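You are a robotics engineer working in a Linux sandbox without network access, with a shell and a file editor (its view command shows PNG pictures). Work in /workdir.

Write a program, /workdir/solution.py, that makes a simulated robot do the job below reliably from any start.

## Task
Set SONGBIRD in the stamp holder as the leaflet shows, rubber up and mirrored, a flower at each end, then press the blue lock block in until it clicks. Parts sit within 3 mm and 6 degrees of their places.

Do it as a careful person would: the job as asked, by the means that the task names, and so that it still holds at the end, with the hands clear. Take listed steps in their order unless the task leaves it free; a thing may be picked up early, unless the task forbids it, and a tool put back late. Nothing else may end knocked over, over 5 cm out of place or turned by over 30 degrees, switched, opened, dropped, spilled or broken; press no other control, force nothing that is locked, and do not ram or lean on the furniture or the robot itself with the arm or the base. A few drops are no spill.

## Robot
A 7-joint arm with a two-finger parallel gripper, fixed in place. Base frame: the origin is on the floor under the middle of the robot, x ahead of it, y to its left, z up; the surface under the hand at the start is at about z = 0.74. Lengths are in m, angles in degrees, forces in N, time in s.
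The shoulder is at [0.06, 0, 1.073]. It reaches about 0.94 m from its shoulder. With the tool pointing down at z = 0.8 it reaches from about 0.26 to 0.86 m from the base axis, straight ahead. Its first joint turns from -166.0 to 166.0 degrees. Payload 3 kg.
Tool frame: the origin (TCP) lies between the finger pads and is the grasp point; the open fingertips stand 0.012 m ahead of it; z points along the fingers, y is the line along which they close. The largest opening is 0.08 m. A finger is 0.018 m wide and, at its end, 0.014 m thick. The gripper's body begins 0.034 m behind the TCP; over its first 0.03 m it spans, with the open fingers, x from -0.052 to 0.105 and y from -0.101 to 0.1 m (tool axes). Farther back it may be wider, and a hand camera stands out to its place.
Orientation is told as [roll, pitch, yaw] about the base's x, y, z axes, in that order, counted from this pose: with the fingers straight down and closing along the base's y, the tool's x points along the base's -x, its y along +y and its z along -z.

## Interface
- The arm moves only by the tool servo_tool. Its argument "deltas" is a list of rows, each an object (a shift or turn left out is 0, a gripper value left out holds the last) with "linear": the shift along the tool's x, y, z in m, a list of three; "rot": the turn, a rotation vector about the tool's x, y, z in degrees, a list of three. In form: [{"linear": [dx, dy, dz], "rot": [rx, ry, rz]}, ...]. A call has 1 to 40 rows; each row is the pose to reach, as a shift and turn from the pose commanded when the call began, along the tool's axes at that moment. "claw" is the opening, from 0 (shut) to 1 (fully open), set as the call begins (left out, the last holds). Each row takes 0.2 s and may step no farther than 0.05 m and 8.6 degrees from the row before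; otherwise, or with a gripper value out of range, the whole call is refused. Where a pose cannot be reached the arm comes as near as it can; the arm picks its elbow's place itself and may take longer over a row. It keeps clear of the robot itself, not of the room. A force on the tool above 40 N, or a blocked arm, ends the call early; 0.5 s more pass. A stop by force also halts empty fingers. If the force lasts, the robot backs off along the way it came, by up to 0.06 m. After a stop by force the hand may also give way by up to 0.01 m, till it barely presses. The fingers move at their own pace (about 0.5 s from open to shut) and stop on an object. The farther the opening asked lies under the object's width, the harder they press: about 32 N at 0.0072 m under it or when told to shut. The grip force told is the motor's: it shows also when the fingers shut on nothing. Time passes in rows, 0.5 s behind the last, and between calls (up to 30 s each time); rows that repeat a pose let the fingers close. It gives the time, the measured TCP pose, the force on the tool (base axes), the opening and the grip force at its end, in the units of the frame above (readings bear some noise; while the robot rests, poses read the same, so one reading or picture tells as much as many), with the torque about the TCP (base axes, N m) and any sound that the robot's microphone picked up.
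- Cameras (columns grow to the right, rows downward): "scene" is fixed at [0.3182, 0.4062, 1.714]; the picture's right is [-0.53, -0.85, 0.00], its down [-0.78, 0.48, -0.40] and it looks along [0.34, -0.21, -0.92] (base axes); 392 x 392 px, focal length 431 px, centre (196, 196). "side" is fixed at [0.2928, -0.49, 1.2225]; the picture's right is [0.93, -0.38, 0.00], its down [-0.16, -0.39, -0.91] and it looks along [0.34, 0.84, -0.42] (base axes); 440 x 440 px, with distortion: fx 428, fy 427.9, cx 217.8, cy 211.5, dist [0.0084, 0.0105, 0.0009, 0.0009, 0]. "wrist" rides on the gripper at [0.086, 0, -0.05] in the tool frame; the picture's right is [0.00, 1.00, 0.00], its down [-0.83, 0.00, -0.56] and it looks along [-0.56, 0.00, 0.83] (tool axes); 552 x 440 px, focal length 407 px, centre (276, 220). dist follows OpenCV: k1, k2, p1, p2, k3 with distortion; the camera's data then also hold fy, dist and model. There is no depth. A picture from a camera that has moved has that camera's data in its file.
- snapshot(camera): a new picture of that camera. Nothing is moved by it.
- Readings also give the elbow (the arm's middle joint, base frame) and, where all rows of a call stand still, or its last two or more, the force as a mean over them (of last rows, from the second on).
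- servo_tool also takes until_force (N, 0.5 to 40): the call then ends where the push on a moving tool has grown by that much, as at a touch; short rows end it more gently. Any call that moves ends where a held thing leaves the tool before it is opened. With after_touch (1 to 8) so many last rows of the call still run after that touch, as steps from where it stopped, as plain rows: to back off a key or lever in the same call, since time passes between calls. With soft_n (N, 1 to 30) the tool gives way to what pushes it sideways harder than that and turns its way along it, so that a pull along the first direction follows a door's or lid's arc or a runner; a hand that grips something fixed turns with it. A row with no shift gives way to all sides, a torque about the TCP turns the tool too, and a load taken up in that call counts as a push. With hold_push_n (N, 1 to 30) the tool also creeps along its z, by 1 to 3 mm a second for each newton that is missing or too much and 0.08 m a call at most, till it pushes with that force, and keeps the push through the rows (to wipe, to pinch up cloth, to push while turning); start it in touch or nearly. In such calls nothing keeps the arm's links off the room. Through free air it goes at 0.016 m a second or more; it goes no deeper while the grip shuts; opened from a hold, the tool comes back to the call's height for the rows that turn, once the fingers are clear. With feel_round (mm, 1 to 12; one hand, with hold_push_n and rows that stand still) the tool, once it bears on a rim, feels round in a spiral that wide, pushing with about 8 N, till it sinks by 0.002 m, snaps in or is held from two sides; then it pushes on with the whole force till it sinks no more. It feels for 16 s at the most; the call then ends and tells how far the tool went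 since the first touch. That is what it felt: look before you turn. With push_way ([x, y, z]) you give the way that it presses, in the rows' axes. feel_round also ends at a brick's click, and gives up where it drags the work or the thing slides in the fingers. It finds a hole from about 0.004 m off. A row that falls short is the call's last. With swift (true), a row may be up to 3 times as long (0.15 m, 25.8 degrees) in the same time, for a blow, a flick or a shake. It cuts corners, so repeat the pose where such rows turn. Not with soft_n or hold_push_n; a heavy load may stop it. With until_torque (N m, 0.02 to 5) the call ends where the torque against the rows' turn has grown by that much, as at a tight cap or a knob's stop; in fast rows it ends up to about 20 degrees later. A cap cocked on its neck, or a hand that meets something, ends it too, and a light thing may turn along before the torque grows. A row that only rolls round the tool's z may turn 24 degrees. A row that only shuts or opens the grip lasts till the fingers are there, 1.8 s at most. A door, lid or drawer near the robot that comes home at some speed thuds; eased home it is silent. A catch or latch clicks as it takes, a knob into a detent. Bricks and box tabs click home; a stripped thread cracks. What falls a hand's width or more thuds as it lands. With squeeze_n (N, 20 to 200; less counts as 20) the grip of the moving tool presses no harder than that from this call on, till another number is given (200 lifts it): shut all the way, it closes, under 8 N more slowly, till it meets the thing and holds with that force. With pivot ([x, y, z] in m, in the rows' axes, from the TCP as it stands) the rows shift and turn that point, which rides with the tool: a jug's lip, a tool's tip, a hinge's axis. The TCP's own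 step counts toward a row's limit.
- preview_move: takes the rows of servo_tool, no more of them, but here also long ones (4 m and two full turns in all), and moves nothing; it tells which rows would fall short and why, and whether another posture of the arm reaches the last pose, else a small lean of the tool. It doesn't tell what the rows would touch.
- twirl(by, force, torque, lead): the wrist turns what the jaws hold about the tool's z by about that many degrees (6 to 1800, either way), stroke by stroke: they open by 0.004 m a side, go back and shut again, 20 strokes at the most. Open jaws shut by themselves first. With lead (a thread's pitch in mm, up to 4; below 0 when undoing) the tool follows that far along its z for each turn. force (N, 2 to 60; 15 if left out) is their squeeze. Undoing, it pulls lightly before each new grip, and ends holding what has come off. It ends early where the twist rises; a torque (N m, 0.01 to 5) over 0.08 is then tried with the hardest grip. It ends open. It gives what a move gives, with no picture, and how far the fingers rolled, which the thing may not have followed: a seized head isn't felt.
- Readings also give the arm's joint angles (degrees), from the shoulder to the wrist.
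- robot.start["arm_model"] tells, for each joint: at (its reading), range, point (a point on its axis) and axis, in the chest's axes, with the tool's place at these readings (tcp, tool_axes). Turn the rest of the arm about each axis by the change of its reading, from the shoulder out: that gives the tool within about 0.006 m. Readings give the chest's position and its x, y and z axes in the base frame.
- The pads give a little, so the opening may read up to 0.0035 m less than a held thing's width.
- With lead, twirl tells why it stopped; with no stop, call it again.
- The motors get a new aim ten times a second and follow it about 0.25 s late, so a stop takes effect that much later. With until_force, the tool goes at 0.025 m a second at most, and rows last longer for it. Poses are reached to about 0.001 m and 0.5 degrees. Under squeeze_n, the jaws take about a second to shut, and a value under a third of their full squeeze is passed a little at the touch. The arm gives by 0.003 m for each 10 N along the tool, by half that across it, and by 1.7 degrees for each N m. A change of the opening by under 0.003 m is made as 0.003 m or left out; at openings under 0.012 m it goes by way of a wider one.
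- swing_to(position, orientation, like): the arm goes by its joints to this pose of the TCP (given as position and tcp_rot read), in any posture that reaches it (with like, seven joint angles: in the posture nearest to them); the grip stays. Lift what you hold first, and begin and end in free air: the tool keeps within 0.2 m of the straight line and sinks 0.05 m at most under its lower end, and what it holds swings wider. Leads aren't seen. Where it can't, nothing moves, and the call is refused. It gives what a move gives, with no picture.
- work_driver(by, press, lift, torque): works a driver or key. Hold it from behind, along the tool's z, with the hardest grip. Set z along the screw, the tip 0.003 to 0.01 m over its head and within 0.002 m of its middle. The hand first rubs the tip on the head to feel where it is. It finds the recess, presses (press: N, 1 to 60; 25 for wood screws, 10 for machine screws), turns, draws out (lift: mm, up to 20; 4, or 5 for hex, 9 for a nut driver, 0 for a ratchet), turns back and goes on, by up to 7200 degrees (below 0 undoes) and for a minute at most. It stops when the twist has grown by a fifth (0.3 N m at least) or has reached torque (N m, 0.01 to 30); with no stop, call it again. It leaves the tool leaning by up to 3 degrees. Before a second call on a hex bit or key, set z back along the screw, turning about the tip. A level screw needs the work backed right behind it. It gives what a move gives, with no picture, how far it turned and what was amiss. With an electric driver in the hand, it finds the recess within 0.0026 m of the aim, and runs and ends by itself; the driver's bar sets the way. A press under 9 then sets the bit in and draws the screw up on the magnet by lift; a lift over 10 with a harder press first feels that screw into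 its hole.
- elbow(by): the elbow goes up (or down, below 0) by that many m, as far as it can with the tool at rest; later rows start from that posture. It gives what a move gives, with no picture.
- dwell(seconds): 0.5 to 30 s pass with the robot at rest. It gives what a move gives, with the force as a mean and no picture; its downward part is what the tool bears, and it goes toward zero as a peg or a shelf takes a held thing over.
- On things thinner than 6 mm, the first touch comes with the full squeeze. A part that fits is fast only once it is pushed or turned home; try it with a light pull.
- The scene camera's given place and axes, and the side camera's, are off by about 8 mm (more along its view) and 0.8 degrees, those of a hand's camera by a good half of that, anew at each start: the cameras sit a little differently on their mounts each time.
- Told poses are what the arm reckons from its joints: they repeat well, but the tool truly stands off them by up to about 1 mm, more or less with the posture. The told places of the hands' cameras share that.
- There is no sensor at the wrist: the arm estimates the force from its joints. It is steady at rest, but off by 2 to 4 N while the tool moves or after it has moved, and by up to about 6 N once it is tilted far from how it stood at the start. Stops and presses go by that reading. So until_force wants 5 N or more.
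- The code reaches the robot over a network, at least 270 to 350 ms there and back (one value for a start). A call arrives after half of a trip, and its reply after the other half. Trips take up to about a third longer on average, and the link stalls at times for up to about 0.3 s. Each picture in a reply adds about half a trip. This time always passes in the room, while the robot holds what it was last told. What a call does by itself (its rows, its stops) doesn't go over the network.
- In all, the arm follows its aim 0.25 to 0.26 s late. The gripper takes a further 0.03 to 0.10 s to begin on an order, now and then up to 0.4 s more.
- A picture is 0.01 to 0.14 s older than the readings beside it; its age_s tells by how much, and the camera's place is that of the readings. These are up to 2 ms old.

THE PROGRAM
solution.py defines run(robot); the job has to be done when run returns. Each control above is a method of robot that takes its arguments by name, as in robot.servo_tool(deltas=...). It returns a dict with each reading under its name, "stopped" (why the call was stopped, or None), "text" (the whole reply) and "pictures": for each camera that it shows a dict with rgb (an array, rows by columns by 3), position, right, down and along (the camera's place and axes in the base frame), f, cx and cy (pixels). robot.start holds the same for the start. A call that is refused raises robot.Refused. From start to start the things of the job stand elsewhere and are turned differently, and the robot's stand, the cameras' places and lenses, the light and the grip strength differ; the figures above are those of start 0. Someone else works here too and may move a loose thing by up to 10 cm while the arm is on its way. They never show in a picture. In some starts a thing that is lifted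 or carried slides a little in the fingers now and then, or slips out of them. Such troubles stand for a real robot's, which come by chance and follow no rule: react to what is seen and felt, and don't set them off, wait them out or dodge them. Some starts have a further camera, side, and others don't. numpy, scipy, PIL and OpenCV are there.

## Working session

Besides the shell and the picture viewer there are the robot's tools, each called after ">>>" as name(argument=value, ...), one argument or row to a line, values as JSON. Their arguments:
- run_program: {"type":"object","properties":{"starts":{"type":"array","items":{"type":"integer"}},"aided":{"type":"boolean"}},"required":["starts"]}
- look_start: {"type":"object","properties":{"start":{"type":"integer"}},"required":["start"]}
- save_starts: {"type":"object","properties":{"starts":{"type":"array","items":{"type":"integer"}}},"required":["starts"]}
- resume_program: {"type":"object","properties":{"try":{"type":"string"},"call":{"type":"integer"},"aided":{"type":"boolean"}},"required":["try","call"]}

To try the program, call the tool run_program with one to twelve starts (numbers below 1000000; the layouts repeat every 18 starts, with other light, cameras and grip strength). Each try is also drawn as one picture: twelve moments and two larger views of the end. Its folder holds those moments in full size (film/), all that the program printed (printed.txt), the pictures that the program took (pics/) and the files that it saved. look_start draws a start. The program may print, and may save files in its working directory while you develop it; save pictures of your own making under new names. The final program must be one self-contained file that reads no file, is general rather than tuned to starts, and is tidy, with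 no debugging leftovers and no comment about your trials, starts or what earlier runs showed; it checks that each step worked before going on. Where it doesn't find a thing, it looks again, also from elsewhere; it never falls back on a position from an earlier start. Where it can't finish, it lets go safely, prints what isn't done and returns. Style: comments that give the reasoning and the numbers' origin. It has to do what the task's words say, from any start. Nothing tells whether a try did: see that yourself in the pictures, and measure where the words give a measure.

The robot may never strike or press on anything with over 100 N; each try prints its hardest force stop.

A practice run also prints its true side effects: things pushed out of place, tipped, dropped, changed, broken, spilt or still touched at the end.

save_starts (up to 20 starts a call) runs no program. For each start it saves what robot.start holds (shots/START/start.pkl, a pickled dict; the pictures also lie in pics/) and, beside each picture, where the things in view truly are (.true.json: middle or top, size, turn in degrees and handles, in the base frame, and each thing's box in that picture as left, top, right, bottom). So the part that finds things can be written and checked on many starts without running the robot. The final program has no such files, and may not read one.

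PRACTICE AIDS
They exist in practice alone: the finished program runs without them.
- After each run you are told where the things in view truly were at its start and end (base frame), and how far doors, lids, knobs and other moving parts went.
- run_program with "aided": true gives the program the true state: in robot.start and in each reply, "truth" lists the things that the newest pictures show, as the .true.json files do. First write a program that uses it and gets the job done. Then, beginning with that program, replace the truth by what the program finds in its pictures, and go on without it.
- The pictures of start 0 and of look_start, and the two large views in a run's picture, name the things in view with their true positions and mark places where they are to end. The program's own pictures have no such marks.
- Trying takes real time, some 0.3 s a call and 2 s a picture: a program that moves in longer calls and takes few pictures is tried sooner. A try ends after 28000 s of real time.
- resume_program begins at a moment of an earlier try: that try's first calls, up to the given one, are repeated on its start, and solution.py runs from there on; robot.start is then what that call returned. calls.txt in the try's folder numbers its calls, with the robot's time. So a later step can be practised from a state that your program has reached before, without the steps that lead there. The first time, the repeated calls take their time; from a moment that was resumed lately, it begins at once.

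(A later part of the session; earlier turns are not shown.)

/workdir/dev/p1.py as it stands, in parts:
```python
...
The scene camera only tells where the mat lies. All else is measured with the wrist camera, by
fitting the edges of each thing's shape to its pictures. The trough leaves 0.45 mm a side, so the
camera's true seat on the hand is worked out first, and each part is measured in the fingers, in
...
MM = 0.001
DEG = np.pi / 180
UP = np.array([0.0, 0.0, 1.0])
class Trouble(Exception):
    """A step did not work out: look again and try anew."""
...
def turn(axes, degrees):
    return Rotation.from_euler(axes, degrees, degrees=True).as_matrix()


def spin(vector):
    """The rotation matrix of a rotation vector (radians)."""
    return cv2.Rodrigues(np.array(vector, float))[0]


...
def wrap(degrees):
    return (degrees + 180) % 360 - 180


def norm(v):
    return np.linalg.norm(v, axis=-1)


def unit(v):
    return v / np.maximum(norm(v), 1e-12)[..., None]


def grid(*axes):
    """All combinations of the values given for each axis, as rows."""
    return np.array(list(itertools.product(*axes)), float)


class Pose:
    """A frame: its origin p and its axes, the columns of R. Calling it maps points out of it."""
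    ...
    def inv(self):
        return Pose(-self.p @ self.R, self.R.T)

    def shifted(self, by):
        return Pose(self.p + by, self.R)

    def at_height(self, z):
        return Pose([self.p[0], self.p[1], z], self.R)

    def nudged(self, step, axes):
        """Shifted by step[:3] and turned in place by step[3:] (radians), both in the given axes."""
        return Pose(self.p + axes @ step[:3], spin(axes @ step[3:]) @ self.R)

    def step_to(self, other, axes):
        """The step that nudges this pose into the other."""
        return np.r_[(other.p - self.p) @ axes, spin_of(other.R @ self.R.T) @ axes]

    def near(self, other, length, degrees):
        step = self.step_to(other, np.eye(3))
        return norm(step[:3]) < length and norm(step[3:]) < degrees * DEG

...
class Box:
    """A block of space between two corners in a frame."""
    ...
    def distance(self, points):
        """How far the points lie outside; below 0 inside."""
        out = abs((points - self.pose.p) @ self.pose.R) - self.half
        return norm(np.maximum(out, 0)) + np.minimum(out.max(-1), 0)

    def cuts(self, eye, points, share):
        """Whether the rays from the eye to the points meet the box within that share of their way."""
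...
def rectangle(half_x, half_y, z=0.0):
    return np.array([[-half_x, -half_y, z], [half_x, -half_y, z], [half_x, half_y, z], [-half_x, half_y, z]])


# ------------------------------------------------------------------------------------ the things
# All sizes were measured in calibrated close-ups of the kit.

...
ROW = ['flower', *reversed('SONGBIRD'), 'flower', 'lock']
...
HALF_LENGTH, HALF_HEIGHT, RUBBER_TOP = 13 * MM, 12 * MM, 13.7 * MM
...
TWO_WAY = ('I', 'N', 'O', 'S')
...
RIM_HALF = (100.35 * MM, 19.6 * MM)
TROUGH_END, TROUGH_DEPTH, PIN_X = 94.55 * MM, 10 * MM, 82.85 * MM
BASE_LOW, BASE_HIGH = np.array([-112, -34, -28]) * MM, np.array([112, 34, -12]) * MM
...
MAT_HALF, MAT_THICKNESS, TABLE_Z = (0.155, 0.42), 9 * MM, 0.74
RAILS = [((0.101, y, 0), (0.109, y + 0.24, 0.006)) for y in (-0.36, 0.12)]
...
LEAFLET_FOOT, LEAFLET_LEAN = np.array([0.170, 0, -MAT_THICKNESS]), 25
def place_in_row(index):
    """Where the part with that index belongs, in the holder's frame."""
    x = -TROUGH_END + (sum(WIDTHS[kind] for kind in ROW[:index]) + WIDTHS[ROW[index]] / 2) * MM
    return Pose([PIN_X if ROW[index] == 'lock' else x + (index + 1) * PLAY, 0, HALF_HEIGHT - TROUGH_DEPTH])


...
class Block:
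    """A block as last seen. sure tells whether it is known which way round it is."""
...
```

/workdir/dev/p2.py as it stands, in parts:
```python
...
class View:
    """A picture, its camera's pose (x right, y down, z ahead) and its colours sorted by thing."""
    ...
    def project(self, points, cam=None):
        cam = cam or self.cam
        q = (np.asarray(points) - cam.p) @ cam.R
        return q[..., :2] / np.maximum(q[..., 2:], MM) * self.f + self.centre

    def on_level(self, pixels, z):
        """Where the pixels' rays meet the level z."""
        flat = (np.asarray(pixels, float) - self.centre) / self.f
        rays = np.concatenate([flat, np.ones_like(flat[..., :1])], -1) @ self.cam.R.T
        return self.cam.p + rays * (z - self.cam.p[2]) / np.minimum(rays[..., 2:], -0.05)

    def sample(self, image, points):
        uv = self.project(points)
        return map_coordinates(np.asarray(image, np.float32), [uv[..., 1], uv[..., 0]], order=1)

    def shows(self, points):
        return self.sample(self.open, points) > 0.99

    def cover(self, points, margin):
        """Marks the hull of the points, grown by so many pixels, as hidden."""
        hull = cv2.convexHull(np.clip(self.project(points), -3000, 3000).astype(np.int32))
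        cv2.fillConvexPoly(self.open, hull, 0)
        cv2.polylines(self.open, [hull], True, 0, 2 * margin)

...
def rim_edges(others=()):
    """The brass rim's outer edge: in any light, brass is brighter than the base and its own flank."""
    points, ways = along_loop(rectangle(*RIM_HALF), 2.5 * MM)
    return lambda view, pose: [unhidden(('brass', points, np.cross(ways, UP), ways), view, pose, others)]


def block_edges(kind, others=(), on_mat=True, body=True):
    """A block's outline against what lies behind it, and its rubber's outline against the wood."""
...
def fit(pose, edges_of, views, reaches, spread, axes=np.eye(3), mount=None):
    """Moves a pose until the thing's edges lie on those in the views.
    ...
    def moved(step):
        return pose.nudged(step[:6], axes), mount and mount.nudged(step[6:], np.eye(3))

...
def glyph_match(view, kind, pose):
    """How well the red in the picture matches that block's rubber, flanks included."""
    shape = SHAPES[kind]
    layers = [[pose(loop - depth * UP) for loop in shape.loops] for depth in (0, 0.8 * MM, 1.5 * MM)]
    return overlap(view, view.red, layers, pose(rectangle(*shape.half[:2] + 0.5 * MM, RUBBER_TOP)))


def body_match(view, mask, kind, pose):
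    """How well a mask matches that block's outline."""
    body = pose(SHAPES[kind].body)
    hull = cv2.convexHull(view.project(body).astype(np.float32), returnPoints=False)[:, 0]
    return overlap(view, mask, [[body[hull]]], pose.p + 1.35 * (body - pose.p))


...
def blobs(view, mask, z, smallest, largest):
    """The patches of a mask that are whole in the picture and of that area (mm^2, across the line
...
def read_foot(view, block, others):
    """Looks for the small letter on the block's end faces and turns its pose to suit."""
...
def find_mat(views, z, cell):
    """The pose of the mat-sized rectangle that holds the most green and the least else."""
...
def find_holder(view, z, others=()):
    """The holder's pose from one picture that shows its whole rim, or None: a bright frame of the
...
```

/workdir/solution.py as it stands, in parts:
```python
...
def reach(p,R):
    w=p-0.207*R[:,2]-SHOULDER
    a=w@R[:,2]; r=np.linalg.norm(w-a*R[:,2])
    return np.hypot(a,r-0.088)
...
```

```bash
cd /workdir/dev; cat > p3.py <<'EOF'


# ------------------------------------------------------------------------------------ the arm

TOOL_DOWN = np.diag([-1.0, 1.0, -1.0])
SHOULDER = np.array([0.06, 0.0, 1.073])
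FULL_OPENING, FINGER_TIP, FINGER_HALF = 0.08, 12 * MM, 9 * MM


def finger_boxes(tool, opening):
    """Each finger's tip as the robot's data give it, and its shank, which flares outwards."""
    half = opening / 2
    return [Box(tool @ Pose(R=turn('z', way)), low, high) for way in (0, 180) for low, high in (
        ((-FINGER_HALF, half, -8 * MM), (FINGER_HALF, half + 14.5 * MM, FINGER_TIP)),
        ((-11 * MM, half + 2 * MM, -34 * MM), (11 * MM, half + 26 * MM, -8 * MM)))]


def body_boxes(tool):
    """The gripper's bar, the box and the camera on its two sides, and the wrist, with 2 mm to spare."""
    return [Box(tool, np.array(low) * MM, np.array(high) * MM) for low, high in (
        ((-22, -103, -60), (22, 103, -32)), ((-34, -104, -110), (34, 104, -55)),
        ((-54, -19, -80), (0, 19, -32)), ((0, -16, -100), (107, 16, -32)), ((-80, -80, -260), (80, 80, -110)))]


def least_gap(boxes, others):
    """The least room between any of the boxes and any of the others, by separating axes."""
    (pa, Ra, ha), (pb, Rb, hb) = ([np.array(column) for column in zip(*((b.pose.p, b.pose.R.T, b.half) for b in group))]
                                  for group in (boxes, others))
    shape = (len(boxes), len(others), 3, 3)
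    Ra, Rb = np.broadcast_to(Ra[:, None], shape), np.broadcast_to(Rb[None], shape)
    crossed = np.cross(Ra[:, :, :, None], Rb[:, :, None]).reshape(*shape[:2], 9, 3)
    axes = np.concatenate([Ra, Rb, np.where(norm(crossed)[..., None] > 1e-3, unit(crossed), UP)], 2)
    gaps = (abs(np.einsum('abkx,abx->abk', axes, pb[None] - pa[:, None]))
            - np.einsum('abki,ai->abk', abs(axes @ Ra.swapaxes(2, 3)), ha)
            - np.einsum('abki,bi->abk', abs(axes @ Rb.swapaxes(2, 3)), hb))
    return gaps.max(2).min()


def bearing(point):
    return np.arctan2(point[1], point[0] - SHOULDER[0]) / DEG


def lean_and_yaw(tool):
    """Splits the tool's turn into a lean (rotation vector) and a yaw, counted as the last joint runs."""
    axis = np.cross(-UP, tool.R[:, 2])
    lean = unit(axis) * np.arctan2(norm(axis), -tool.R[2, 2])
    middle = bearing(tool.p) + 45       # the last joint's range, -209 to 119, has its middle there
    return lean, middle + wrap(Pose(R=spin(-lean) @ tool.R @ TOOL_DOWN).yaw - middle)


def stretch(tool):
    """From shoulder to wrist. The wrist lies 0.207 m behind the TCP and 0.088 m off the tool's axis."""
    way = tool.p - 0.207 * tool.R[:, 2] - SHOULDER
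    along = way @ tool.R[:, 2]
    return np.hypot(along, norm(way - along * tool.R[:, 2]) - 0.088)


def reachable(tool):
    """The arm's links span 0.719 m. The last joint turns 164 degrees either way from its middle,
    of which the elbow's own swing may use up some 25."""
    return 0.3 < stretch(tool) < 0.71 and abs(lean_and_yaw(tool)[1] - bearing(tool.p) - 45) < 138


def between(start, goal, step):
    """Poses from start (left out) to goal, at most that step and 8 degrees apart."""
    (lean_a, yaw_a), (lean_b, yaw_b) = lean_and_yaw(start), lean_and_yaw(goal)
    degrees = abs(yaw_b - yaw_a) + norm(lean_b - lean_a) / DEG
    count = max(1, int(np.ceil(max(norm(goal.p - start.p) / step, degrees / 8))))
    return [Pose(start.p + (goal.p - start.p) * k,
                 spin(lean_a + (lean_b - lean_a) * k) @ turn('z', yaw_a + (yaw_b - yaw_a) * k) @ TOOL_DOWN)
            for k in np.arange(1, count + 1) / count]


class Arm:
    """Moves the tool to poses in the base frame and takes the wrist camera's pictures."""

    def __init__(self, robot):
        self.robot = robot
        self.take(robot.start)
        self.aim = self.pose
        self.mount = Pose()         # the wrist camera's true pose, seen from its told one
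        self.calibrated = False
        self.first_seat = self.seat = self.pose.inv() @ View(robot.start['pictures']['wrist']).told
        self.seat_steps = []

    def take(self, reading):
        self.reading = reading
        self.pose = Pose(reading['position'], turn('xyz', reading['tcp_rot']) @ TOOL_DOWN)
        self.opening = reading['grip_width']

    def run(self, poses, **options):
        """Goes through the poses and rests there. Gives the reason if the move was stopped."""
        poses = poses + poses[-1:]
        for first in range(0, len(poses), 40):
            part = poses[first:first + 40]
            steps = [self.aim.step_to(pose, self.aim.R) for pose in part]
            self.take(self.robot.servo_tool(deltas=[
                {'linear': step[:3].tolist(), 'rot': (step[3:] / DEG).tolist()} for step in steps], **options))
            log('   move', fmt(part[-1]), options or '', 'err', part[-1].step_to(self.pose, np.eye(3)) / np.repeat([MM, DEG], 3), 't', self.reading['t'], 'F', self.reading['force'], 'w', self.opening, 'J', np.array(self.reading['joint angles']).round().astype(int), self.reading['stopped'] or '', extras(self.reading))  # DEV
            # Rows count from the pose last commanded, which is not told. The joints stick up to
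            # 0.5 mm off it, so it is tracked by reckoning and drawn only partly to the readings.
            if self.reading['stopped'] or not self.pose.near(part[-1], 4 * MM, 2):
                self.aim = self.pose
                return self.reading['stopped'] or 'the arm fell short'
            self.aim = part[-1].nudged(0.3 * part[-1].step_to(self.pose, np.eye(3)), np.eye(3))
        return None

    def move(self, goal, step=0.04, **options):
        return self.run(between(self.aim, goal, step), **options)

    def grip(self, opening):
        self.run([self.aim], claw=float(np.clip(opening / FULL_OPENING, 0, 1)))

    def look(self):
        """A wrist picture with the fingers masked. Its tool is the TCP's pose when it was taken."""
        view = View(self.robot.snapshot(camera='wrist')['pictures']['wrist'])
        # The camera's pose is told more finely than the tool's, so the tool's is taken from it.
        self.seat_steps.append(self.first_seat.step_to(self.pose.inv() @ view.told, np.eye(3)))
        self.seat = self.first_seat.nudged(np.median(self.seat_steps, 0), np.eye(3))
        view.tool, view.cam = view.told @ self.seat.inv(), view.told @ self.mount
        for box in finger_boxes(view.tool, self.opening):
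            view.cover(box.corners(), 4 if self.calibrated else 45)     # a mount 10 mm off: 45 pixels
        log('   look', keep(view, self))  # DEV
        return view
EOF
cat > p4.py <<'EOF'


# ------------------------------------------------------------------------------------ the job

class Job:
    """What is known of the bench, and the steps of the work."""

    def __init__(self, robot):
        self.arm = Arm(robot)
        self.mat = self.holder = None
        self.loose = []         # the blocks that lie about
        self.row = []           # the parts that are set, with their poses in the holder's frame
        self.held = None        # the block in the fingers, with its pose in the tool's frame

    # ---------------------------------------------------------------- room

    def level_at(self, point):
        """The height of what a block would stand on there: the mat or the table."""
        on_mat = np.all(abs(self.mat.inv()(point)[:2]) < MAT_HALF)
        return self.mat.p[2] - (0 if on_mat else MAT_THICKNESS)

    def leaflet_box(self):
        # The scene camera alone places the mat only to about 30 mm.
        foot = LEAFLET_FOOT - [0 if self.arm.calibrated else 30 * MM, 0, 0]
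        return Box(self.mat @ Pose(foot, turn('y', LEAFLET_LEAN)), (0, -1, -0.1), (0.5, 1, 0.32))

    def holder_boxes(self):
        return [Box(self.holder, BASE_LOW, BASE_HIGH),
                Box(self.holder, (-RIM_HALF[0], -RIM_HALF[1], BASE_HIGH[2]), (*RIM_HALF, 0))]

    def row_boxes(self, holder=None):
        return [part.shape.box((holder or self.holder) @ part.pose) for part in self.row]

    def held_boxes(self, tool):
        return [self.held.shape.box(tool @ self.held.pose)] if self.held else []

    def obstacles(self, but=None):
        return [Box(self.mat, (-2, -2, -1), (2, 2, -MAT_THICKNESS)), self.leaflet_box(),
                Box(self.mat, (-MAT_HALF[0], -MAT_HALF[1], -1), (*MAT_HALF, 0)),
                *(Box(self.mat, *rail) for rail in RAILS), *self.holder_boxes(), *self.row_boxes(),
                *(block.box for block in self.loose if block is not but)]

    def hand_boxes(self, tool, opening):
        return finger_boxes(tool, opening) + body_boxes(tool)

    def headroom(self, tool):
        """How far hand and load are above the level for travel: 9 mm over a filled holder."""
        top = self.mat.p[2] + 44 * MM
        if self.holder:
            top = max(top, self.holder(rectangle(*RIM_HALF, 16 * MM))[:, 2].max())
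        boxes = self.hand_boxes(tool, self.arm.opening) + self.held_boxes(tool)
        return min(box.pose.p[2] - abs(box.pose.R[2]) @ box.half for box in boxes) - top - 9 * MM

    def above(self, tool):
        """The pose, raised to the level for travel if it is lower."""
        return tool.shifted(max(0, -self.headroom(tool)) * UP)

    def off_leaflet(self, tool):
        return least_gap(self.hand_boxes(tool, FULL_OPENING), [self.leaflet_box()]) > 2 * MM

    def route(self, goal):
        """A way through free air to the goal: straight, or else drawn back from the leaflet."""
        start = self.above(self.arm.aim)
        for back in (0, 0.03, 0.06, 0.1, 0.15):
            away = -back * self.mat.R[:, 0]
            corners = [start, start.shifted(away), goal.shifted(away), goal] if back else [start, goal]
            poses = [self.above(pose) for a, b in zip(corners, corners[1:]) for pose in between(a, b, 0.035)]
            if all(self.off_leaflet(pose) and stretch(pose) < 0.714 for pose in poses[:-1]):
                return [start] + poses if norm(start.p - self.arm.aim.p) > MM else poses
        raise Trouble('found no free way')

    def follow(self, corners, step=0.04, **options):
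        """Moves straight from corner to corner, minding what is held. Gives why it stopped, if so."""
        corners = [self.arm.aim] + corners
        stopped = self.arm.run([pose for a, b in zip(corners, corners[1:]) for pose in between(a, b, step)], **options)
        if self.held and self.arm.opening < self.width_held() - 4 * MM:
            kind, self.held = self.held.kind, None
            raise Trouble(f'{kind} slipped out of the fingers')
        return stopped

    def travel(self, goal, **options):
        for _ in range(2):
            stopped = self.follow(self.route(goal), 0.045, **options)
            if not stopped:
                return
        raise Trouble(f'a move was stopped: {stopped}')

    def width_held(self):
        return 2 * abs(self.held.pose.R[1]) @ self.held.shape.half

    # ---------------------------------------------------------------- looking

    def look_at(self, target, distance, yaw=None, pitch=30, merit=None):
        """Takes a picture of the target from the reachable pose nearest to that yaw (else the present
        one) and pitch. The camera looks straight down at a pitch of 34; 0 has the fingers plumb."""
        yaw = lean_and_yaw(self.arm.aim)[1] if yaw is None else yaw
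        # The fingers hide the picture's foot, so the target is put 6 degrees over its middle.
        ahead = (self.arm.seat @ self.arm.mount)(distance * np.array([0, -0.1, 1]))
        choices = []
        for way, lean in grid(yaw + np.arange(-180, 180, 15), (30, 20, 10, 0, -10, -20)):
            R = turn('yz', [lean, way]) @ TOOL_DOWN
            tool = Pose(target - R @ ahead, R)
            if reachable(tool):
                cost = abs(lean_and_yaw(tool)[1] - yaw) / 10 + abs(lean - pitch)
                choices.append((cost - (merit(tool(self.arm.seat.p)) if merit else 0), tool))
        for _, tool in sorted(choices, key=lambda choice: choice[0]):
            if self.headroom(tool) >= 0 and self.off_leaflet(tool):
                self.travel(tool)
                return self.arm.look()
        raise Trouble('found no place to look from')

    def locate_mat(self):
        """Finds the mat roughly, by the scene camera, or failing that by the wrist camera."""
        z = TABLE_Z + MAT_THICKNESS
        for camera in ('scene', 'wrist', 'scene'):
            self.mat = find_mat([View(self.arm.robot.snapshot(camera=camera)['pictures'][camera])], z, 5 * MM)
            if self.mat:
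                return
            # The arm may be in the way: swing it aside, level, about the base.
            self.arm.move(Pose(R=turn('z', -25 * np.sign(self.arm.aim.p[1]))) @ self.arm.aim)
        raise Trouble('found no mat')

    def locate_holder(self):
        """Searches for the holder, first where it was or at the mat's near edge, then all around."""
        spots = [self.mat([x, y, 0]) for x, y in ((-0.11, 0), (0, 0), (-0.11, 0.2), (-0.11, -0.2), (-0.25, 0))]
        for pitch, (spot, way) in zip(itertools.cycle((30, 15)), itertools.product(
                ([self.holder.p] if self.holder else []) + spots, (0, 90))):
            view = self.look_at(spot, 0.38, bearing(spot) + way, pitch)
            found = find_holder(view, self.mat.p[2] - BASE_LOW[2], self.held_boxes(view.tool))
            log('holder found', fmt(found))  # DEV
            if found:
                self.holder = found
                return view
        raise Trouble('found no holder')

    def calibrate(self):
        """Finds the camera's true seat: the one with which views from all round agree on the rim."""
        views = [self.locate_holder()]
        mount, holder = self.arm.mount, self.holder
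        for way, pitch in ((-70, 0), (-30, 30), (20, 0), (70, 30), (120, 0), (170, 30)):
            views.append(self.look_at(holder.p, 0.25, bearing(holder.p) + way, pitch))
            holder, mount, support = fit(holder, rim_edges(), views, (24, 14, 8, 4, 2, 2), (10, 10, 10, 3, 3, 3),
                                         mount=mount)
            log('calibrate', fmt(holder), Pose().step_to(mount, np.eye(3)) / np.repeat([MM, DEG], 3), support)  # DEV
        if support.min() < 0.7:
            raise Trouble('the views of the holder do not agree')
        self.holder, self.arm.mount = holder, mount
        self.mat = self.mat.at_height(holder.p[2] + BASE_LOW[2])
        return views

    def scan(self, view):
        """Brings the list of loose blocks up to date with a picture. Gives those that it shows."""
        fixed = self.holder_boxes() + self.row_boxes() + self.held_boxes(view.tool)
        seen = []
        for reader, mask, height, areas in ((read_glyph, view.red > 0.5, 25 * MM, (30, 330)),
                                            (read_lock, view.blue, 12 * MM, (400, 1300))):
            for patch, middle in blobs(view, mask, self.mat.p[2] + height, *areas):
                middle = view.on_level(view.project(middle), self.level_at(middle) + height)
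                if self.leaflet_box().distance(middle) < 0 or any(box.cuts(view.cam.p, middle, 1) for box in fixed):
                    continue
                others = fixed + [block.box for block in self.loose if norm(block.pose.p - middle) > 22 * MM]
                block = reader(view, patch, middle, others)
                if block:
                    seen.append(self.note(read_foot(view, block, others) if block.kind in TWO_WAY else block))
        # A block whose place now shows bare mat has been moved.
        for block in [block for block in self.loose if block not in seen]:
            spots = block.pose(grid((-0.6, 0, 0.6), (-0.6, 0, 0.6), [0.5]) * block.shape.half)
            if np.mean(view.sample(view.green * view.open, spots)) > 0.6:
                log('gone', block.kind, fmt(block.pose))  # DEV
                self.loose.remove(block)
        log('scan', ' '.join(f'{b.kind}{"" if b.sure else "?"}{miss(b)}' for b in seen))  # DEV
        return seen

    def note(self, block):
        """Enters a sighting. Gives the entry, which keeps the closer look if the block has not moved."""
        flipped = block.pose @ Pose(R=turn('z', 180))
        for known in self.loose:
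            if known.kind == block.kind and norm(known.pose.p - block.pose.p) < 12 * MM:
                if not block.sure and known.pose.near(flipped, 12 * MM, 25):
                    block.pose = flipped
                sure = block.sure or (known.sure and known.pose.near(block.pose, 12 * MM, 25))
                if block.seen_from < known.seen_from + 0.03 or not known.pose.near(block.pose, 3 * MM, 6):
                    known.pose, known.seen_from = block.pose, block.seen_from
                known.sure = sure
                return known
        # There is one block of each kind but the flower, and no two blocks share a place.
        self.loose = [known for known in self.loose if norm(known.pose.p - block.pose.p) >= 12 * MM
                      and (known.kind != block.kind or block.kind == 'flower')] + [block]
        return block

    def missing(self):
        """The kinds still needed that have not been found."""
        have = [block.kind for block in self.loose]
        need = ROW[len(self.row):]
        return [kind for kind in set(need) if need.count(kind) > have.count(kind)]

    def survey(self, views=()):
        """Looks the mat over. While a part is missing, looks again from other sides and around it."""
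        views = list(views)
        side = 1 if self.mat.inv()(self.arm.aim.p)[1] > 0 else -1
        for y in side * np.array([0.3, 0.1, -0.1, -0.3]):
            spot = self.mat([0.04, y, 0])
            views.append(self.look_at(spot, 0.3, bearing(spot)))
        if not self.arm.calibrated:
            self.mat = find_mat(views, self.mat.p[2], 2 * MM) or self.mat
            self.arm.calibrated = True
            log('mat', fmt(self.mat))  # DEV
        for view in views:
            self.scan(view)
        for x, way in ((0.08, 60), (-0.08, 0), (0.08, -60), (-0.22, 90)):
            side = -side
            for y in side * np.array([0.38, 0.19, 0, -0.19, -0.38]):
                if not self.missing():
                    return
                log('missing', self.missing())  # DEV
                spot = self.mat([x, y, 0])
                self.scan(self.look_at(spot, 0.24, bearing(spot) + way))

    def find_foot(self, block):
        """Looks at the end faces of a block that could be either way round."""
        others = self.holder_boxes() + [other.box for other in self.loose if other is not block]
        eyes = []

        def merit(eye):
            side = np.sign(block.pose.inv()(eye)[1])
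            face = block.pose(grid((-4, 4), [13.5 * side], (-5, 8)) * MM)
            hidden = any(box.cuts(eye, face, 1).any() for box in others)
            again = any(norm(eye - old) < 0.05 for old in eyes)
            return 200 * (abs(unit(eye - block.pose.p) @ block.pose.R[:, 1]) - hidden - again)

        while not block.sure and block in self.loose and len(eyes) < 3:
            view = self.look_at(block.pose.p, 0.19, pitch=0, merit=merit)
            eyes.append(view.cam.p)
            self.scan(view)

    def track_holder(self, views, reaches, spread):
        """Refits the holder's pose to new pictures, if it is about where it was."""
        others = self.row_boxes() + [box for view in views[-1:] for box in self.held_boxes(view.tool)]
        pose, _, support = fit(self.holder, rim_edges(others), views, reaches, spread, self.holder.R)
        log('holder', self.holder.step_to(pose, self.holder.R) / np.repeat([MM, DEG], 3), support, fmt(pose))  # DEV
        if support.min() < 0.75:
            return False
        self.holder = pose
        return True

    def check_row(self):
        """Looks at the holder from above and measures where each part of the row stands."""
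        view = self.look_at(self.holder.p, 0.27)
        if not self.track_holder([view], (8, 4, 2, 1.5), (3, 3, 2, 2, 2, 2)):
            self.locate_holder()
            view = self.look_at(self.holder.p, 0.27)
            if not self.track_holder([view], (12, 8, 4, 2, 1.5), (5, 5, 5, 3, 3, 3)):
                raise Trouble('lost sight of the holder')
        for index, part in enumerate(self.row):
            is_lock = part.kind == 'lock'
            pose, _, support = fit(self.holder @ part.pose, block_edges(part.kind, body=is_lock), [view], (3, 1.5, 1.5),
                                   (2, 0.4, 3 if is_lock else 0.4, 1, 1, 1), self.holder.R)
            match = body_match(view, view.blue, 'lock', pose) if is_lock else glyph_match(view, part.kind, pose)
            part.pose = self.holder.inv() @ pose
            log('  row', part.kind, place_in_row(index).step_to(part.pose, np.eye(3)) / np.repeat([MM, DEG], 3), support, round(match, 2))  # DEV
        self.scan(view)

    def measure_held(self, view):
        """Measures how the block sits in the fingers. The pads fix all but a slide and a swing."""
        kind, tool = self.held.kind, view.tool
        others = self.row_boxes()
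        pose, _, support = fit(tool @ self.held.pose, block_edges(kind, others, on_mat=False), [view], (5, 2.5, 1.5),
                               (1.5, 0.5, 1.5, 0.7, 2, 0.7), tool.R)
        log('held', self.held.pose.step_to(tool.inv() @ pose, np.eye(3)) / np.repeat([MM, DEG], 3), support, fmt(tool.inv() @ pose))  # DEV
        self.held.pose = tool.inv() @ pose

    # ---------------------------------------------------------------- picking up and putting down

    def fits_in_row(self, held, opening):
        """Whether a part held like that (pose in the tool's frame) can be lowered into its place."""
        tool = self.holder @ place_in_row(len(self.row)) @ held.inv()
        # The parts may stand 0.45 mm off the trough's middle, so shut fingers must not overhang them.
        boxes = self.holder_boxes() + [Box(self.holder @ place_in_row(i), -part.shape.half * [1, 1.2, 1],
                                           part.shape.half * [1, 1.2, 1]) for i, part in enumerate(self.row)]
        return (reachable(tool) and reachable(self.above(tool)) and self.off_leaflet(tool)
                and norm(lean_and_yaw(tool)[0]) < 12 * DEG and abs(held.R[1, 1]) > 0.99
                and least_gap(finger_boxes(tool, opening), boxes) > 0.2 * MM)

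    def room_for(self, tool, width, block):
        """The widest opening up to 4 mm a side with which the hand is clear there, and the room left."""
        obstacles = self.obstacles(but=block)
        if not (reachable(tool) and reachable(self.above(tool)) and least_gap(body_boxes(tool), obstacles) > MM):
            return None
        for side in (4 * MM, 3 * MM, 2 * MM):
            gap = least_gap(finger_boxes(tool, width + 2 * side), obstacles)
            if gap > 0.6 * side:
                return width + 2 * side, min(side, gap)
        return None

    def setting_grip(self, block, pose):
        """The best grip from which the block at that pose goes straight into the row, or None.

        The fingers take it by its ends, with their tips 13 mm over its foot so that they stay 3 mm
        over the rim, and so far to the LOCK side that they don't overhang its neighbour. Gives the
        cost, the tool's pose, the opening and the block's pose, turned round if that is alike.
        """
        if pose.tilt > 12:
            return None
        least = max(0, FINGER_HALF + 0.8 * MM - block.shape.half[0])
        yaw, choices = lean_and_yaw(self.arm.aim)[1], []
        for about, way, more in grid((0, 180) if block.kind in ('flower', 'lock') else [0], (0, 180), (0, 2, 4)):
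            shift = least + more * MM
            grip = Pose([shift, 0, 13 * MM], turn('z', way) @ TOOL_DOWN)
            turned = pose @ Pose(R=turn('z', about))
            room = shift < block.shape.half[0] - MM and self.room_for(turned @ grip, 2 * HALF_LENGTH, block)
            if room and self.fits_in_row(grip.inv(), 2 * HALF_LENGTH):
                yaws = [yaw] + [lean_and_yaw(at @ grip)[1] for at in (turned, self.holder @ place_in_row(len(self.row)))]
                cost = np.sum(abs(np.diff(yaws))) / 200 + more - 2 * room[1] / MM
                choices.append((cost, turned @ grip, room[0], turned))
        return min(choices, key=lambda choice: choice[0], default=None)

    def any_grip(self, block):
        """The best grip by which the block can be lifted at all, or None: by either pair of faces,
        off its middle, or leaning out to gain reach. Gives what setting_grip gives."""
        yaw, choices = lean_and_yaw(self.arm.aim)[1], []
        for way, lean, shift in grid((0, 90, 180, 270), (0, -10, 10, -20, 20, -30, 30, -40, 40), (0, -3, 3, -6, 6)):
            width, depth = 2 * block.shape.half[[0, 1] if way % 180 else [1, 0]]
            if abs(shift * MM) > depth / 2 - 2 * MM:
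                continue
            # The lowest corner of the fingertips stays 9 mm over the mat, and so over its rails.
            height = 9 * MM + FINGER_TIP * np.cos(lean * DEG) + FINGER_HALF * abs(np.sin(lean * DEG)) - HALF_HEIGHT
            tool = block.pose @ Pose(R=turn('z', way)) @ Pose([shift * MM, 0, height], turn('y', lean) @ TOOL_DOWN)
            room = self.room_for(tool, width, block)
            if room:
                cost = (abs(lean_and_yaw(tool)[1] - yaw) / 200 + abs(lean) / 8 + abs(shift) / 3 - 2 * room[1] / MM
                        + max(0, stretch(tool) - 0.69) / (5 * MM))
                choices.append((cost, tool, room[0], block.pose))
        return min(choices, key=lambda choice: choice[0], default=None)

    def pick(self, block, choose_grip):
        """Looks at the block from over its grip until the grip holds good, then lifts it."""
        for _ in range(4):
            grip = choose_grip()
            if not grip:
                raise Trouble(f'found no grip on {block.kind}')
            self.travel(self.above(grip[1]).shifted(15 * MM * UP), claw=grip[2] / FULL_OPENING)
            if block not in self.scan(self.arm.look()):
                block.seen_from = np.inf
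                if block not in self.loose or block not in self.scan(self.look_at(block.pose.p, 0.2)):
                    self.loose = [other for other in self.loose if other is not block]
                    raise Trouble(f'{block.kind} is not where it was')
            grip = choose_grip()
            if grip and grip[1].at_height(0).near(self.arm.pose.at_height(0), 8 * MM, 10):
                break
        else:
            raise Trouble(f'could not line up over {block.kind}')
        _, tool, opening, block.pose = grip
        log('pick', block.kind, fmt(tool), 'opening', opening)  # DEV
        self.follow([tool.at_height(block.box.corners()[:, 2].max() + 24 * MM)], claw=opening / FULL_OPENING)
        stopped = self.follow([tool], 5 * MM, until_force=8)
        if stopped:
            raise Trouble(f'the fingers met something beside {block.kind}: {stopped}')
        self.arm.grip(0)
        in_hand = self.arm.pose.inv() @ block.pose
        self.held = Block(block.kind, in_hand.shifted([0, -in_hand.p[1], 0]), block.sure)
        self.loose.remove(block)
        # The pads give, so the opening reads up to 3.5 mm under the width.
        if not -4 * MM < self.arm.opening - self.width_held() < 1.5 * MM:
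            self.held = None
            self.arm.grip(opening)
            raise Trouble(f'the fingers did not close on {block.kind}')
        self.follow([self.above(self.arm.aim)], 0.02)
        self.measure_held(self.arm.look())

    def release(self):
        """Opens by 3.5 mm a side, which is clear of the block and of its neighbours, and rises."""
        self.arm.grip(self.width_held() + 7 * MM)
        self.held = None
        self.follow([self.above(self.arm.aim)], 0.02)

    def free_places(self):
        """Spots on the mat with room for the fingers on all sides, the nearest to the hand first."""
        spots = self.mat(grid(np.arange(-0.12, 0.07, 0.02), np.arange(-0.38, 0.39, 0.02), [0]))
        boxes = [block.box for block in self.loose] + self.holder_boxes()
        room = np.min([box.distance(spots + 15 * MM * UP) for box in boxes], 0)
        far = np.maximum(norm((spots - SHOULDER)[:, :2]) - 0.68, 0)
        cost = norm(spots - self.arm.aim.p) + 0.5 * norm(spots - self.holder.p) + 5 * far
        return [spots[i] for i in np.argsort(cost) if room[i] > 45 * MM]

    def put_down(self, to_set=True):
        """Stands the held block on a free spot, turned so that it can go into the row from there."""
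        held, yaw = self.held, lean_and_yaw(self.arm.aim)[1]
        for spot in self.free_places()[:40]:
            choices = []
            for way in range(0, 360, 20):
                pose = Pose(spot + HALF_HEIGHT * UP, turn('z', way))
                tool = pose @ held.pose.inv()
                grip = self.setting_grip(held, pose) if to_set else [0]
                if grip and self.room_for(tool, self.width_held(), None):
                    choices.append((grip[0] + abs(lean_and_yaw(tool)[1] - yaw) / 100, pose))
            if choices:
                break
        else:
            raise Trouble(f'found no free place for {held.kind}')
        pose = min(choices, key=lambda choice: choice[0])[1]
        log('put down', held.kind, fmt(pose))  # DEV
        self.travel(self.above(pose @ held.pose.inv()))
        view = self.arm.look()
        self.measure_held(view)
        tool = pose @ held.pose.inv()
        self.follow([tool.shifted(30 * MM * UP)])
        self.follow([tool], 5 * MM, until_force=8)
        block = Block(held.kind, pose, held.sure)
        self.loose.append(block)
        self.release()
        return block

    # ---------------------------------------------------------------- setting

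    def tool_for(self, along, up):
        """The tool's pose that holds the part so far along the row and over its place."""
        return self.holder @ place_in_row(len(self.row)).shifted([along, 0, up]) @ self.held.pose.inv()

    def insert(self):
        """Lowers the held part into the trough a little way off its neighbour and slides it up to it."""
        index, kind = len(self.row), self.held.kind
        place = place_in_row(index).p[0]
        # From over the trough's middle neither end is in the picture, so first look from near the
        # end on the camera's side.
        side = np.sign(self.tool_for(0, 0).R[:, 0] @ self.holder.R[:, 0])
        self.travel(self.above(self.tool_for(side * max(0, 0.06 - side * place), 0)))
        first = self.arm.look()
        self.measure_held(first)
        if not self.track_holder([first], (8, 4, 2, 1.5), (2, 2, 1.5, 0.7, 1, 1)):
            raise Trouble('the holder is not where it was')
        ahead = max(0, self.row[-1].pose.p[0] - place_in_row(index - 1).p[0]) if self.row else 0
        gap = 0 if kind == 'lock' else ahead + 2 * MM
        over = TROUGH_DEPTH + 19 * MM       # 3 mm over the neighbours' rubber
        self.follow([self.above(self.tool_for(gap, 0)), self.tool_for(gap, over)])
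        view = self.arm.look()
        self.measure_held(view)
        if not self.track_holder([first, view], (3, 1.5, 1.5), (1, 1, 1, 0.7, 1, 1)):
            raise Trouble('the holder has moved')
        if not self.fits_in_row(self.held.pose, self.arm.opening):
            raise Trouble(f'{kind} has slid in the fingers')
        self.follow([self.tool_for(gap, over)])
        if kind == 'lock':
            return self.press_lock()
        stopped = self.follow([self.tool_for(gap, 0.6 * MM)], 3 * MM, until_force=8)
        if stopped:
            raise Trouble(f'{kind} did not go in: {stopped}')
        self.follow([self.tool_for(0, 0.6 * MM)], MM)
        view = self.arm.look()
        self.measure_held(view)
        self.track_holder([view], (3, 1.5, 1.5), (0.5, 1, 1, 0.7, 1, 1))
        log('at place', place_in_row(index).step_to(self.holder.inv() @ view.tool @ self.held.pose, np.eye(3)) / np.repeat([MM, DEG], 3))  # DEV
        self.row.append(Block(kind, place_in_row(index), True))
        self.release()

    def press_lock(self):
        self.follow([self.tool_for(0, 0)], 2 * MM, until_force=8)
        view = self.arm.look()
        self.measure_held(view)
        self.track_holder([view], (6, 3, 1.5, 1.5), (1, 1, 3, 2, 2, 1))
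        log('at place', place_in_row(10).step_to(self.holder.inv() @ view.tool @ self.held.pose, np.eye(3)) / np.repeat([MM, DEG], 3))  # DEV
        self.row.append(Block('lock', self.holder.inv() @ view.tool @ self.held.pose, True))
        R = self.arm.aim.R
        self.release()
        top = Pose(self.holder(place_in_row(10).p + (HALF_HEIGHT + FINGER_TIP) * UP), R)
        self.follow([top.shifted(15 * MM * UP)], claw=0)
        for force in (8, 20, 30):
            self.follow([top.shifted(-12 * MM * UP)], 2 * MM, until_force=force)
            view = self.arm.look()
            self.track_holder([view], (10, 6, 3, 1.5, 1.5), (1, 1, 3, 2, 2, 1))
            log('tip', force, self.holder.inv()(view.tool([0, 0, FINGER_TIP])) / MM, self.arm.reading['text'])  # DEV
            self.follow([top.shifted(8 * MM * UP)], 2 * MM)
        self.follow([self.above(self.arm.aim)], 0.02)

    def set_next(self):
        """Fetches the next part of the row and sets it."""
        kind = ROW[len(self.row)]
        if not any(block.kind == kind for block in self.loose):
            self.survey()
        blocks = [block for block in self.loose if block.kind == kind]
        if not blocks:
            raise Trouble(f'found no {kind}')
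        block = min(blocks, key=lambda b: (not self.setting_grip(b, b.pose), norm(b.pose.p - self.arm.aim.p)))
        self.find_foot(block)
        if not (block.sure and self.setting_grip(block, block.pose)):
            self.pick(block, lambda: self.any_grip(block))
            block = self.put_down()
            self.find_foot(block)
        self.pick(block, lambda: self.setting_grip(block, block.pose))
        self.insert()
        self.check_row()

    def work(self):
        self.locate_mat()
        self.survey(self.calibrate())
        for attempt in range(20):
            try:
                while len(self.row) < len(ROW):
                    log('=====', ROW[len(self.row)])  # DEV
                    self.set_next()
                return
            except Trouble as trouble:
                print(trouble)
                log('TROUBLE', trouble)  # DEV
                self.follow([self.above(self.arm.aim)], 0.02)
                if self.held:
                    self.put_down(False)
                else:
                    self.arm.grip(FULL_OPENING)
                self.check_row()
                if 'slipped' in str(trouble):  # DEV
                    self.survey()  # DEV
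                    if self.missing(): return  # DEV


def run(robot):
    Job(robot).work()
EOF
cat > harness.py <<'EOF'


# ---- development harness
import pickle, time, traceback
np.set_printoptions(precision=2, suppress=True, linewidth=220)
_LOG = open('log.txt', 'w'); _VIEWS = []; _TRUTH = {}; _CALLS = []
def log(*a): print(*a, file=_LOG, flush=True)
def fmt(p): return None if p is None else f'[{p.p[0]*1e3:.1f} {p.p[1]*1e3:.1f} {p.p[2]*1e3:.1f} y{p.yaw:.1f} t{p.tilt:.1f}]'
def extras(l): return {k: v for k, v in l.items() if k not in ('stopped','text','t','position','tcp_rot','force','mean force','ft_torque','grip_width','grip_force','joint angles','elbow','chest position','chest axes','pictures','truth',"joints allow a turn about the tool's z of")} or ''
def keep(view, arm): return f'#{len(_CALLS)}'
def miss(b):
    T = [t for t in _TRUTH.get('now', []) if 'block' in t['name'] and (b.kind.lower() in t['name'].split())]
    if not T: return fmt(b.pose)
    t = min(T, key=lambda t: norm(np.array(t['centre']) - b.pose.p)); d = (b.pose.p + [0, 0, .001] - t['centre']) * 1e3
    return f"({d[0]:.1f},{d[1]:.1f},{d[2]:.1f},{wrap(b.pose.yaw - t['yaw']):.0f})"
class _Proxy:
    def __init__(s, r): s._r = r; s.start = r.start; s.Refused = r.Refused
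    def __getattr__(s, n):
        f = getattr(s._r, n)
        def g(**k):
            out = f(**k); _CALLS.append((n, k, out))
            if out.get('truth'): _TRUTH['now'] = out['truth']
            return out
        return g
_run = run
def run(robot):
    t = time.process_time()
    try: _run(_Proxy(robot))
    except Exception: log(traceback.format_exc()); print(traceback.format_exc()[-600:])
    log('cpu', time.process_time() - t)
    pickle.dump((robot.start, _CALLS), open('calls.pkl', 'wb'))
EOF
cat > build.sh <<'EOF'
#!/bin/bash
cd /workdir/dev
if [ "$1" = final ]; then cat p1.py p2.py p3.py p4.py | grep -v '# DEV$' > ../solution.py; else cat p1.py p2.py p3.py p4.py harness.py $2 > ../solution.py; fi
python3 -m py_compile ../solution.py && rm -rf ../__pycache__
EOF
chmod +x build.sh; ./build.sh; df -h /workdir | tail -1
```

```text
/dev/vda        252G  1.9G   80G   3% /
```

>>> run_program(
  starts=[17],
  aided=true,
)

```text
start 17: the program ran to its end; ended at 817 s after 577 calls; force stops 0; side effects: none; picture: runs/006_start17/film.png
truly, at the start (base frame, m): brass stamp holder middle [0.557, 0.097, 0.763], turned 106.0 degrees; flower block middle [0.619, 0.397, 0.762], turned 164.0 degrees; letter d block middle [0.691, 0.222, 0.762], turned 78.0 degrees; letter r block middle [0.622, -0.125, 0.762], turned 1.0 degrees; letter i block middle [0.723, 0.39, 0.762], turned -87.0 degrees; letter b block middle [0.808, 0.001, 0.762], turned 81.0 degrees; letter g block middle [0.8, -0.16, 0.762], turned -82.0 degrees; letter n block middle [0.632, 0.24, 0.762], turned 1.0 degrees; letter o block middle [0.671, -0.022, 0.762], turned 5.0 degrees; letter s block middle [0.693, 0.329, 0.762], turned -151.0 degrees; flower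 block middle [0.622, -0.18, 0.762], turned -139.0 degrees; blue lock block middle [0.735, -0.285, 0.761], turned 35.0 degrees
truly, at the end (base frame, m): brass stamp holder middle [0.557, 0.097, 0.763], turned 106.0 degrees; flower block middle [0.581, 0.014, 0.78], turned 106.0 degrees; letter d block middle [0.577, 0.03, 0.78], turned 106.0 degrees; letter r block middle [0.572, 0.047, 0.78], turned 106.0 degrees; letter i block middle [0.567, 0.061, 0.78], turned 106.0 degrees; letter b block middle [0.563, 0.074, 0.78], turned 106.0 degrees; letter g block middle [0.558, 0.092, 0.78], turned 106.0 degrees; letter n block middle [0.631, 0.14, 0.762], turned 100.0 degrees; letter o block middle [0.671, -0.022, 0.762], turned 5.0 degrees; letter s block middle [0.693, 0.329, 0.762], turned -150.0 degrees; flower block middle [0.622, -0.18, 0.762], turned -139.0 degrees; blue lock block middle [0.735, -0.285, 0.761], turned 35.0 degrees; word stamp project board middle [0.673, 0.12, 0.747], turned -90.0 degrees; letter a block middle [0.643, 0.345, 0.762], turned -90.0 degrees; letter e block middle [0.723, -0.09, 0.762], turned -89.0 degrees; letter t block middle [0.723, 0.45, 0.762], turned -94.0 degrees
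the holder has moved
D has slid in the fingers
D has slid in the fingers
D has slid in the fingers
D has slid in the fingers
D did not go in: stopped in row 11: the force on the tool changed by as much as was asked; the commanded pose now lies on the row's line, as far along as the tool got
R has slid in the fingers
R has slid in the fingers
R has slid in the fingers
R has slid in the fingers
R has slid in the fingers
R has slid in the fingers
R has slid in the fingers
R has slid in the fingers
R has slid in the fingers
R has slid in the fingers
I did not go in: stopped in row 11: the force on the tool changed by as much as was asked; the commanded pose now lies on the row's line, as far along as the tool got
the holder has moved
the holder has moved
the holder has moved
```

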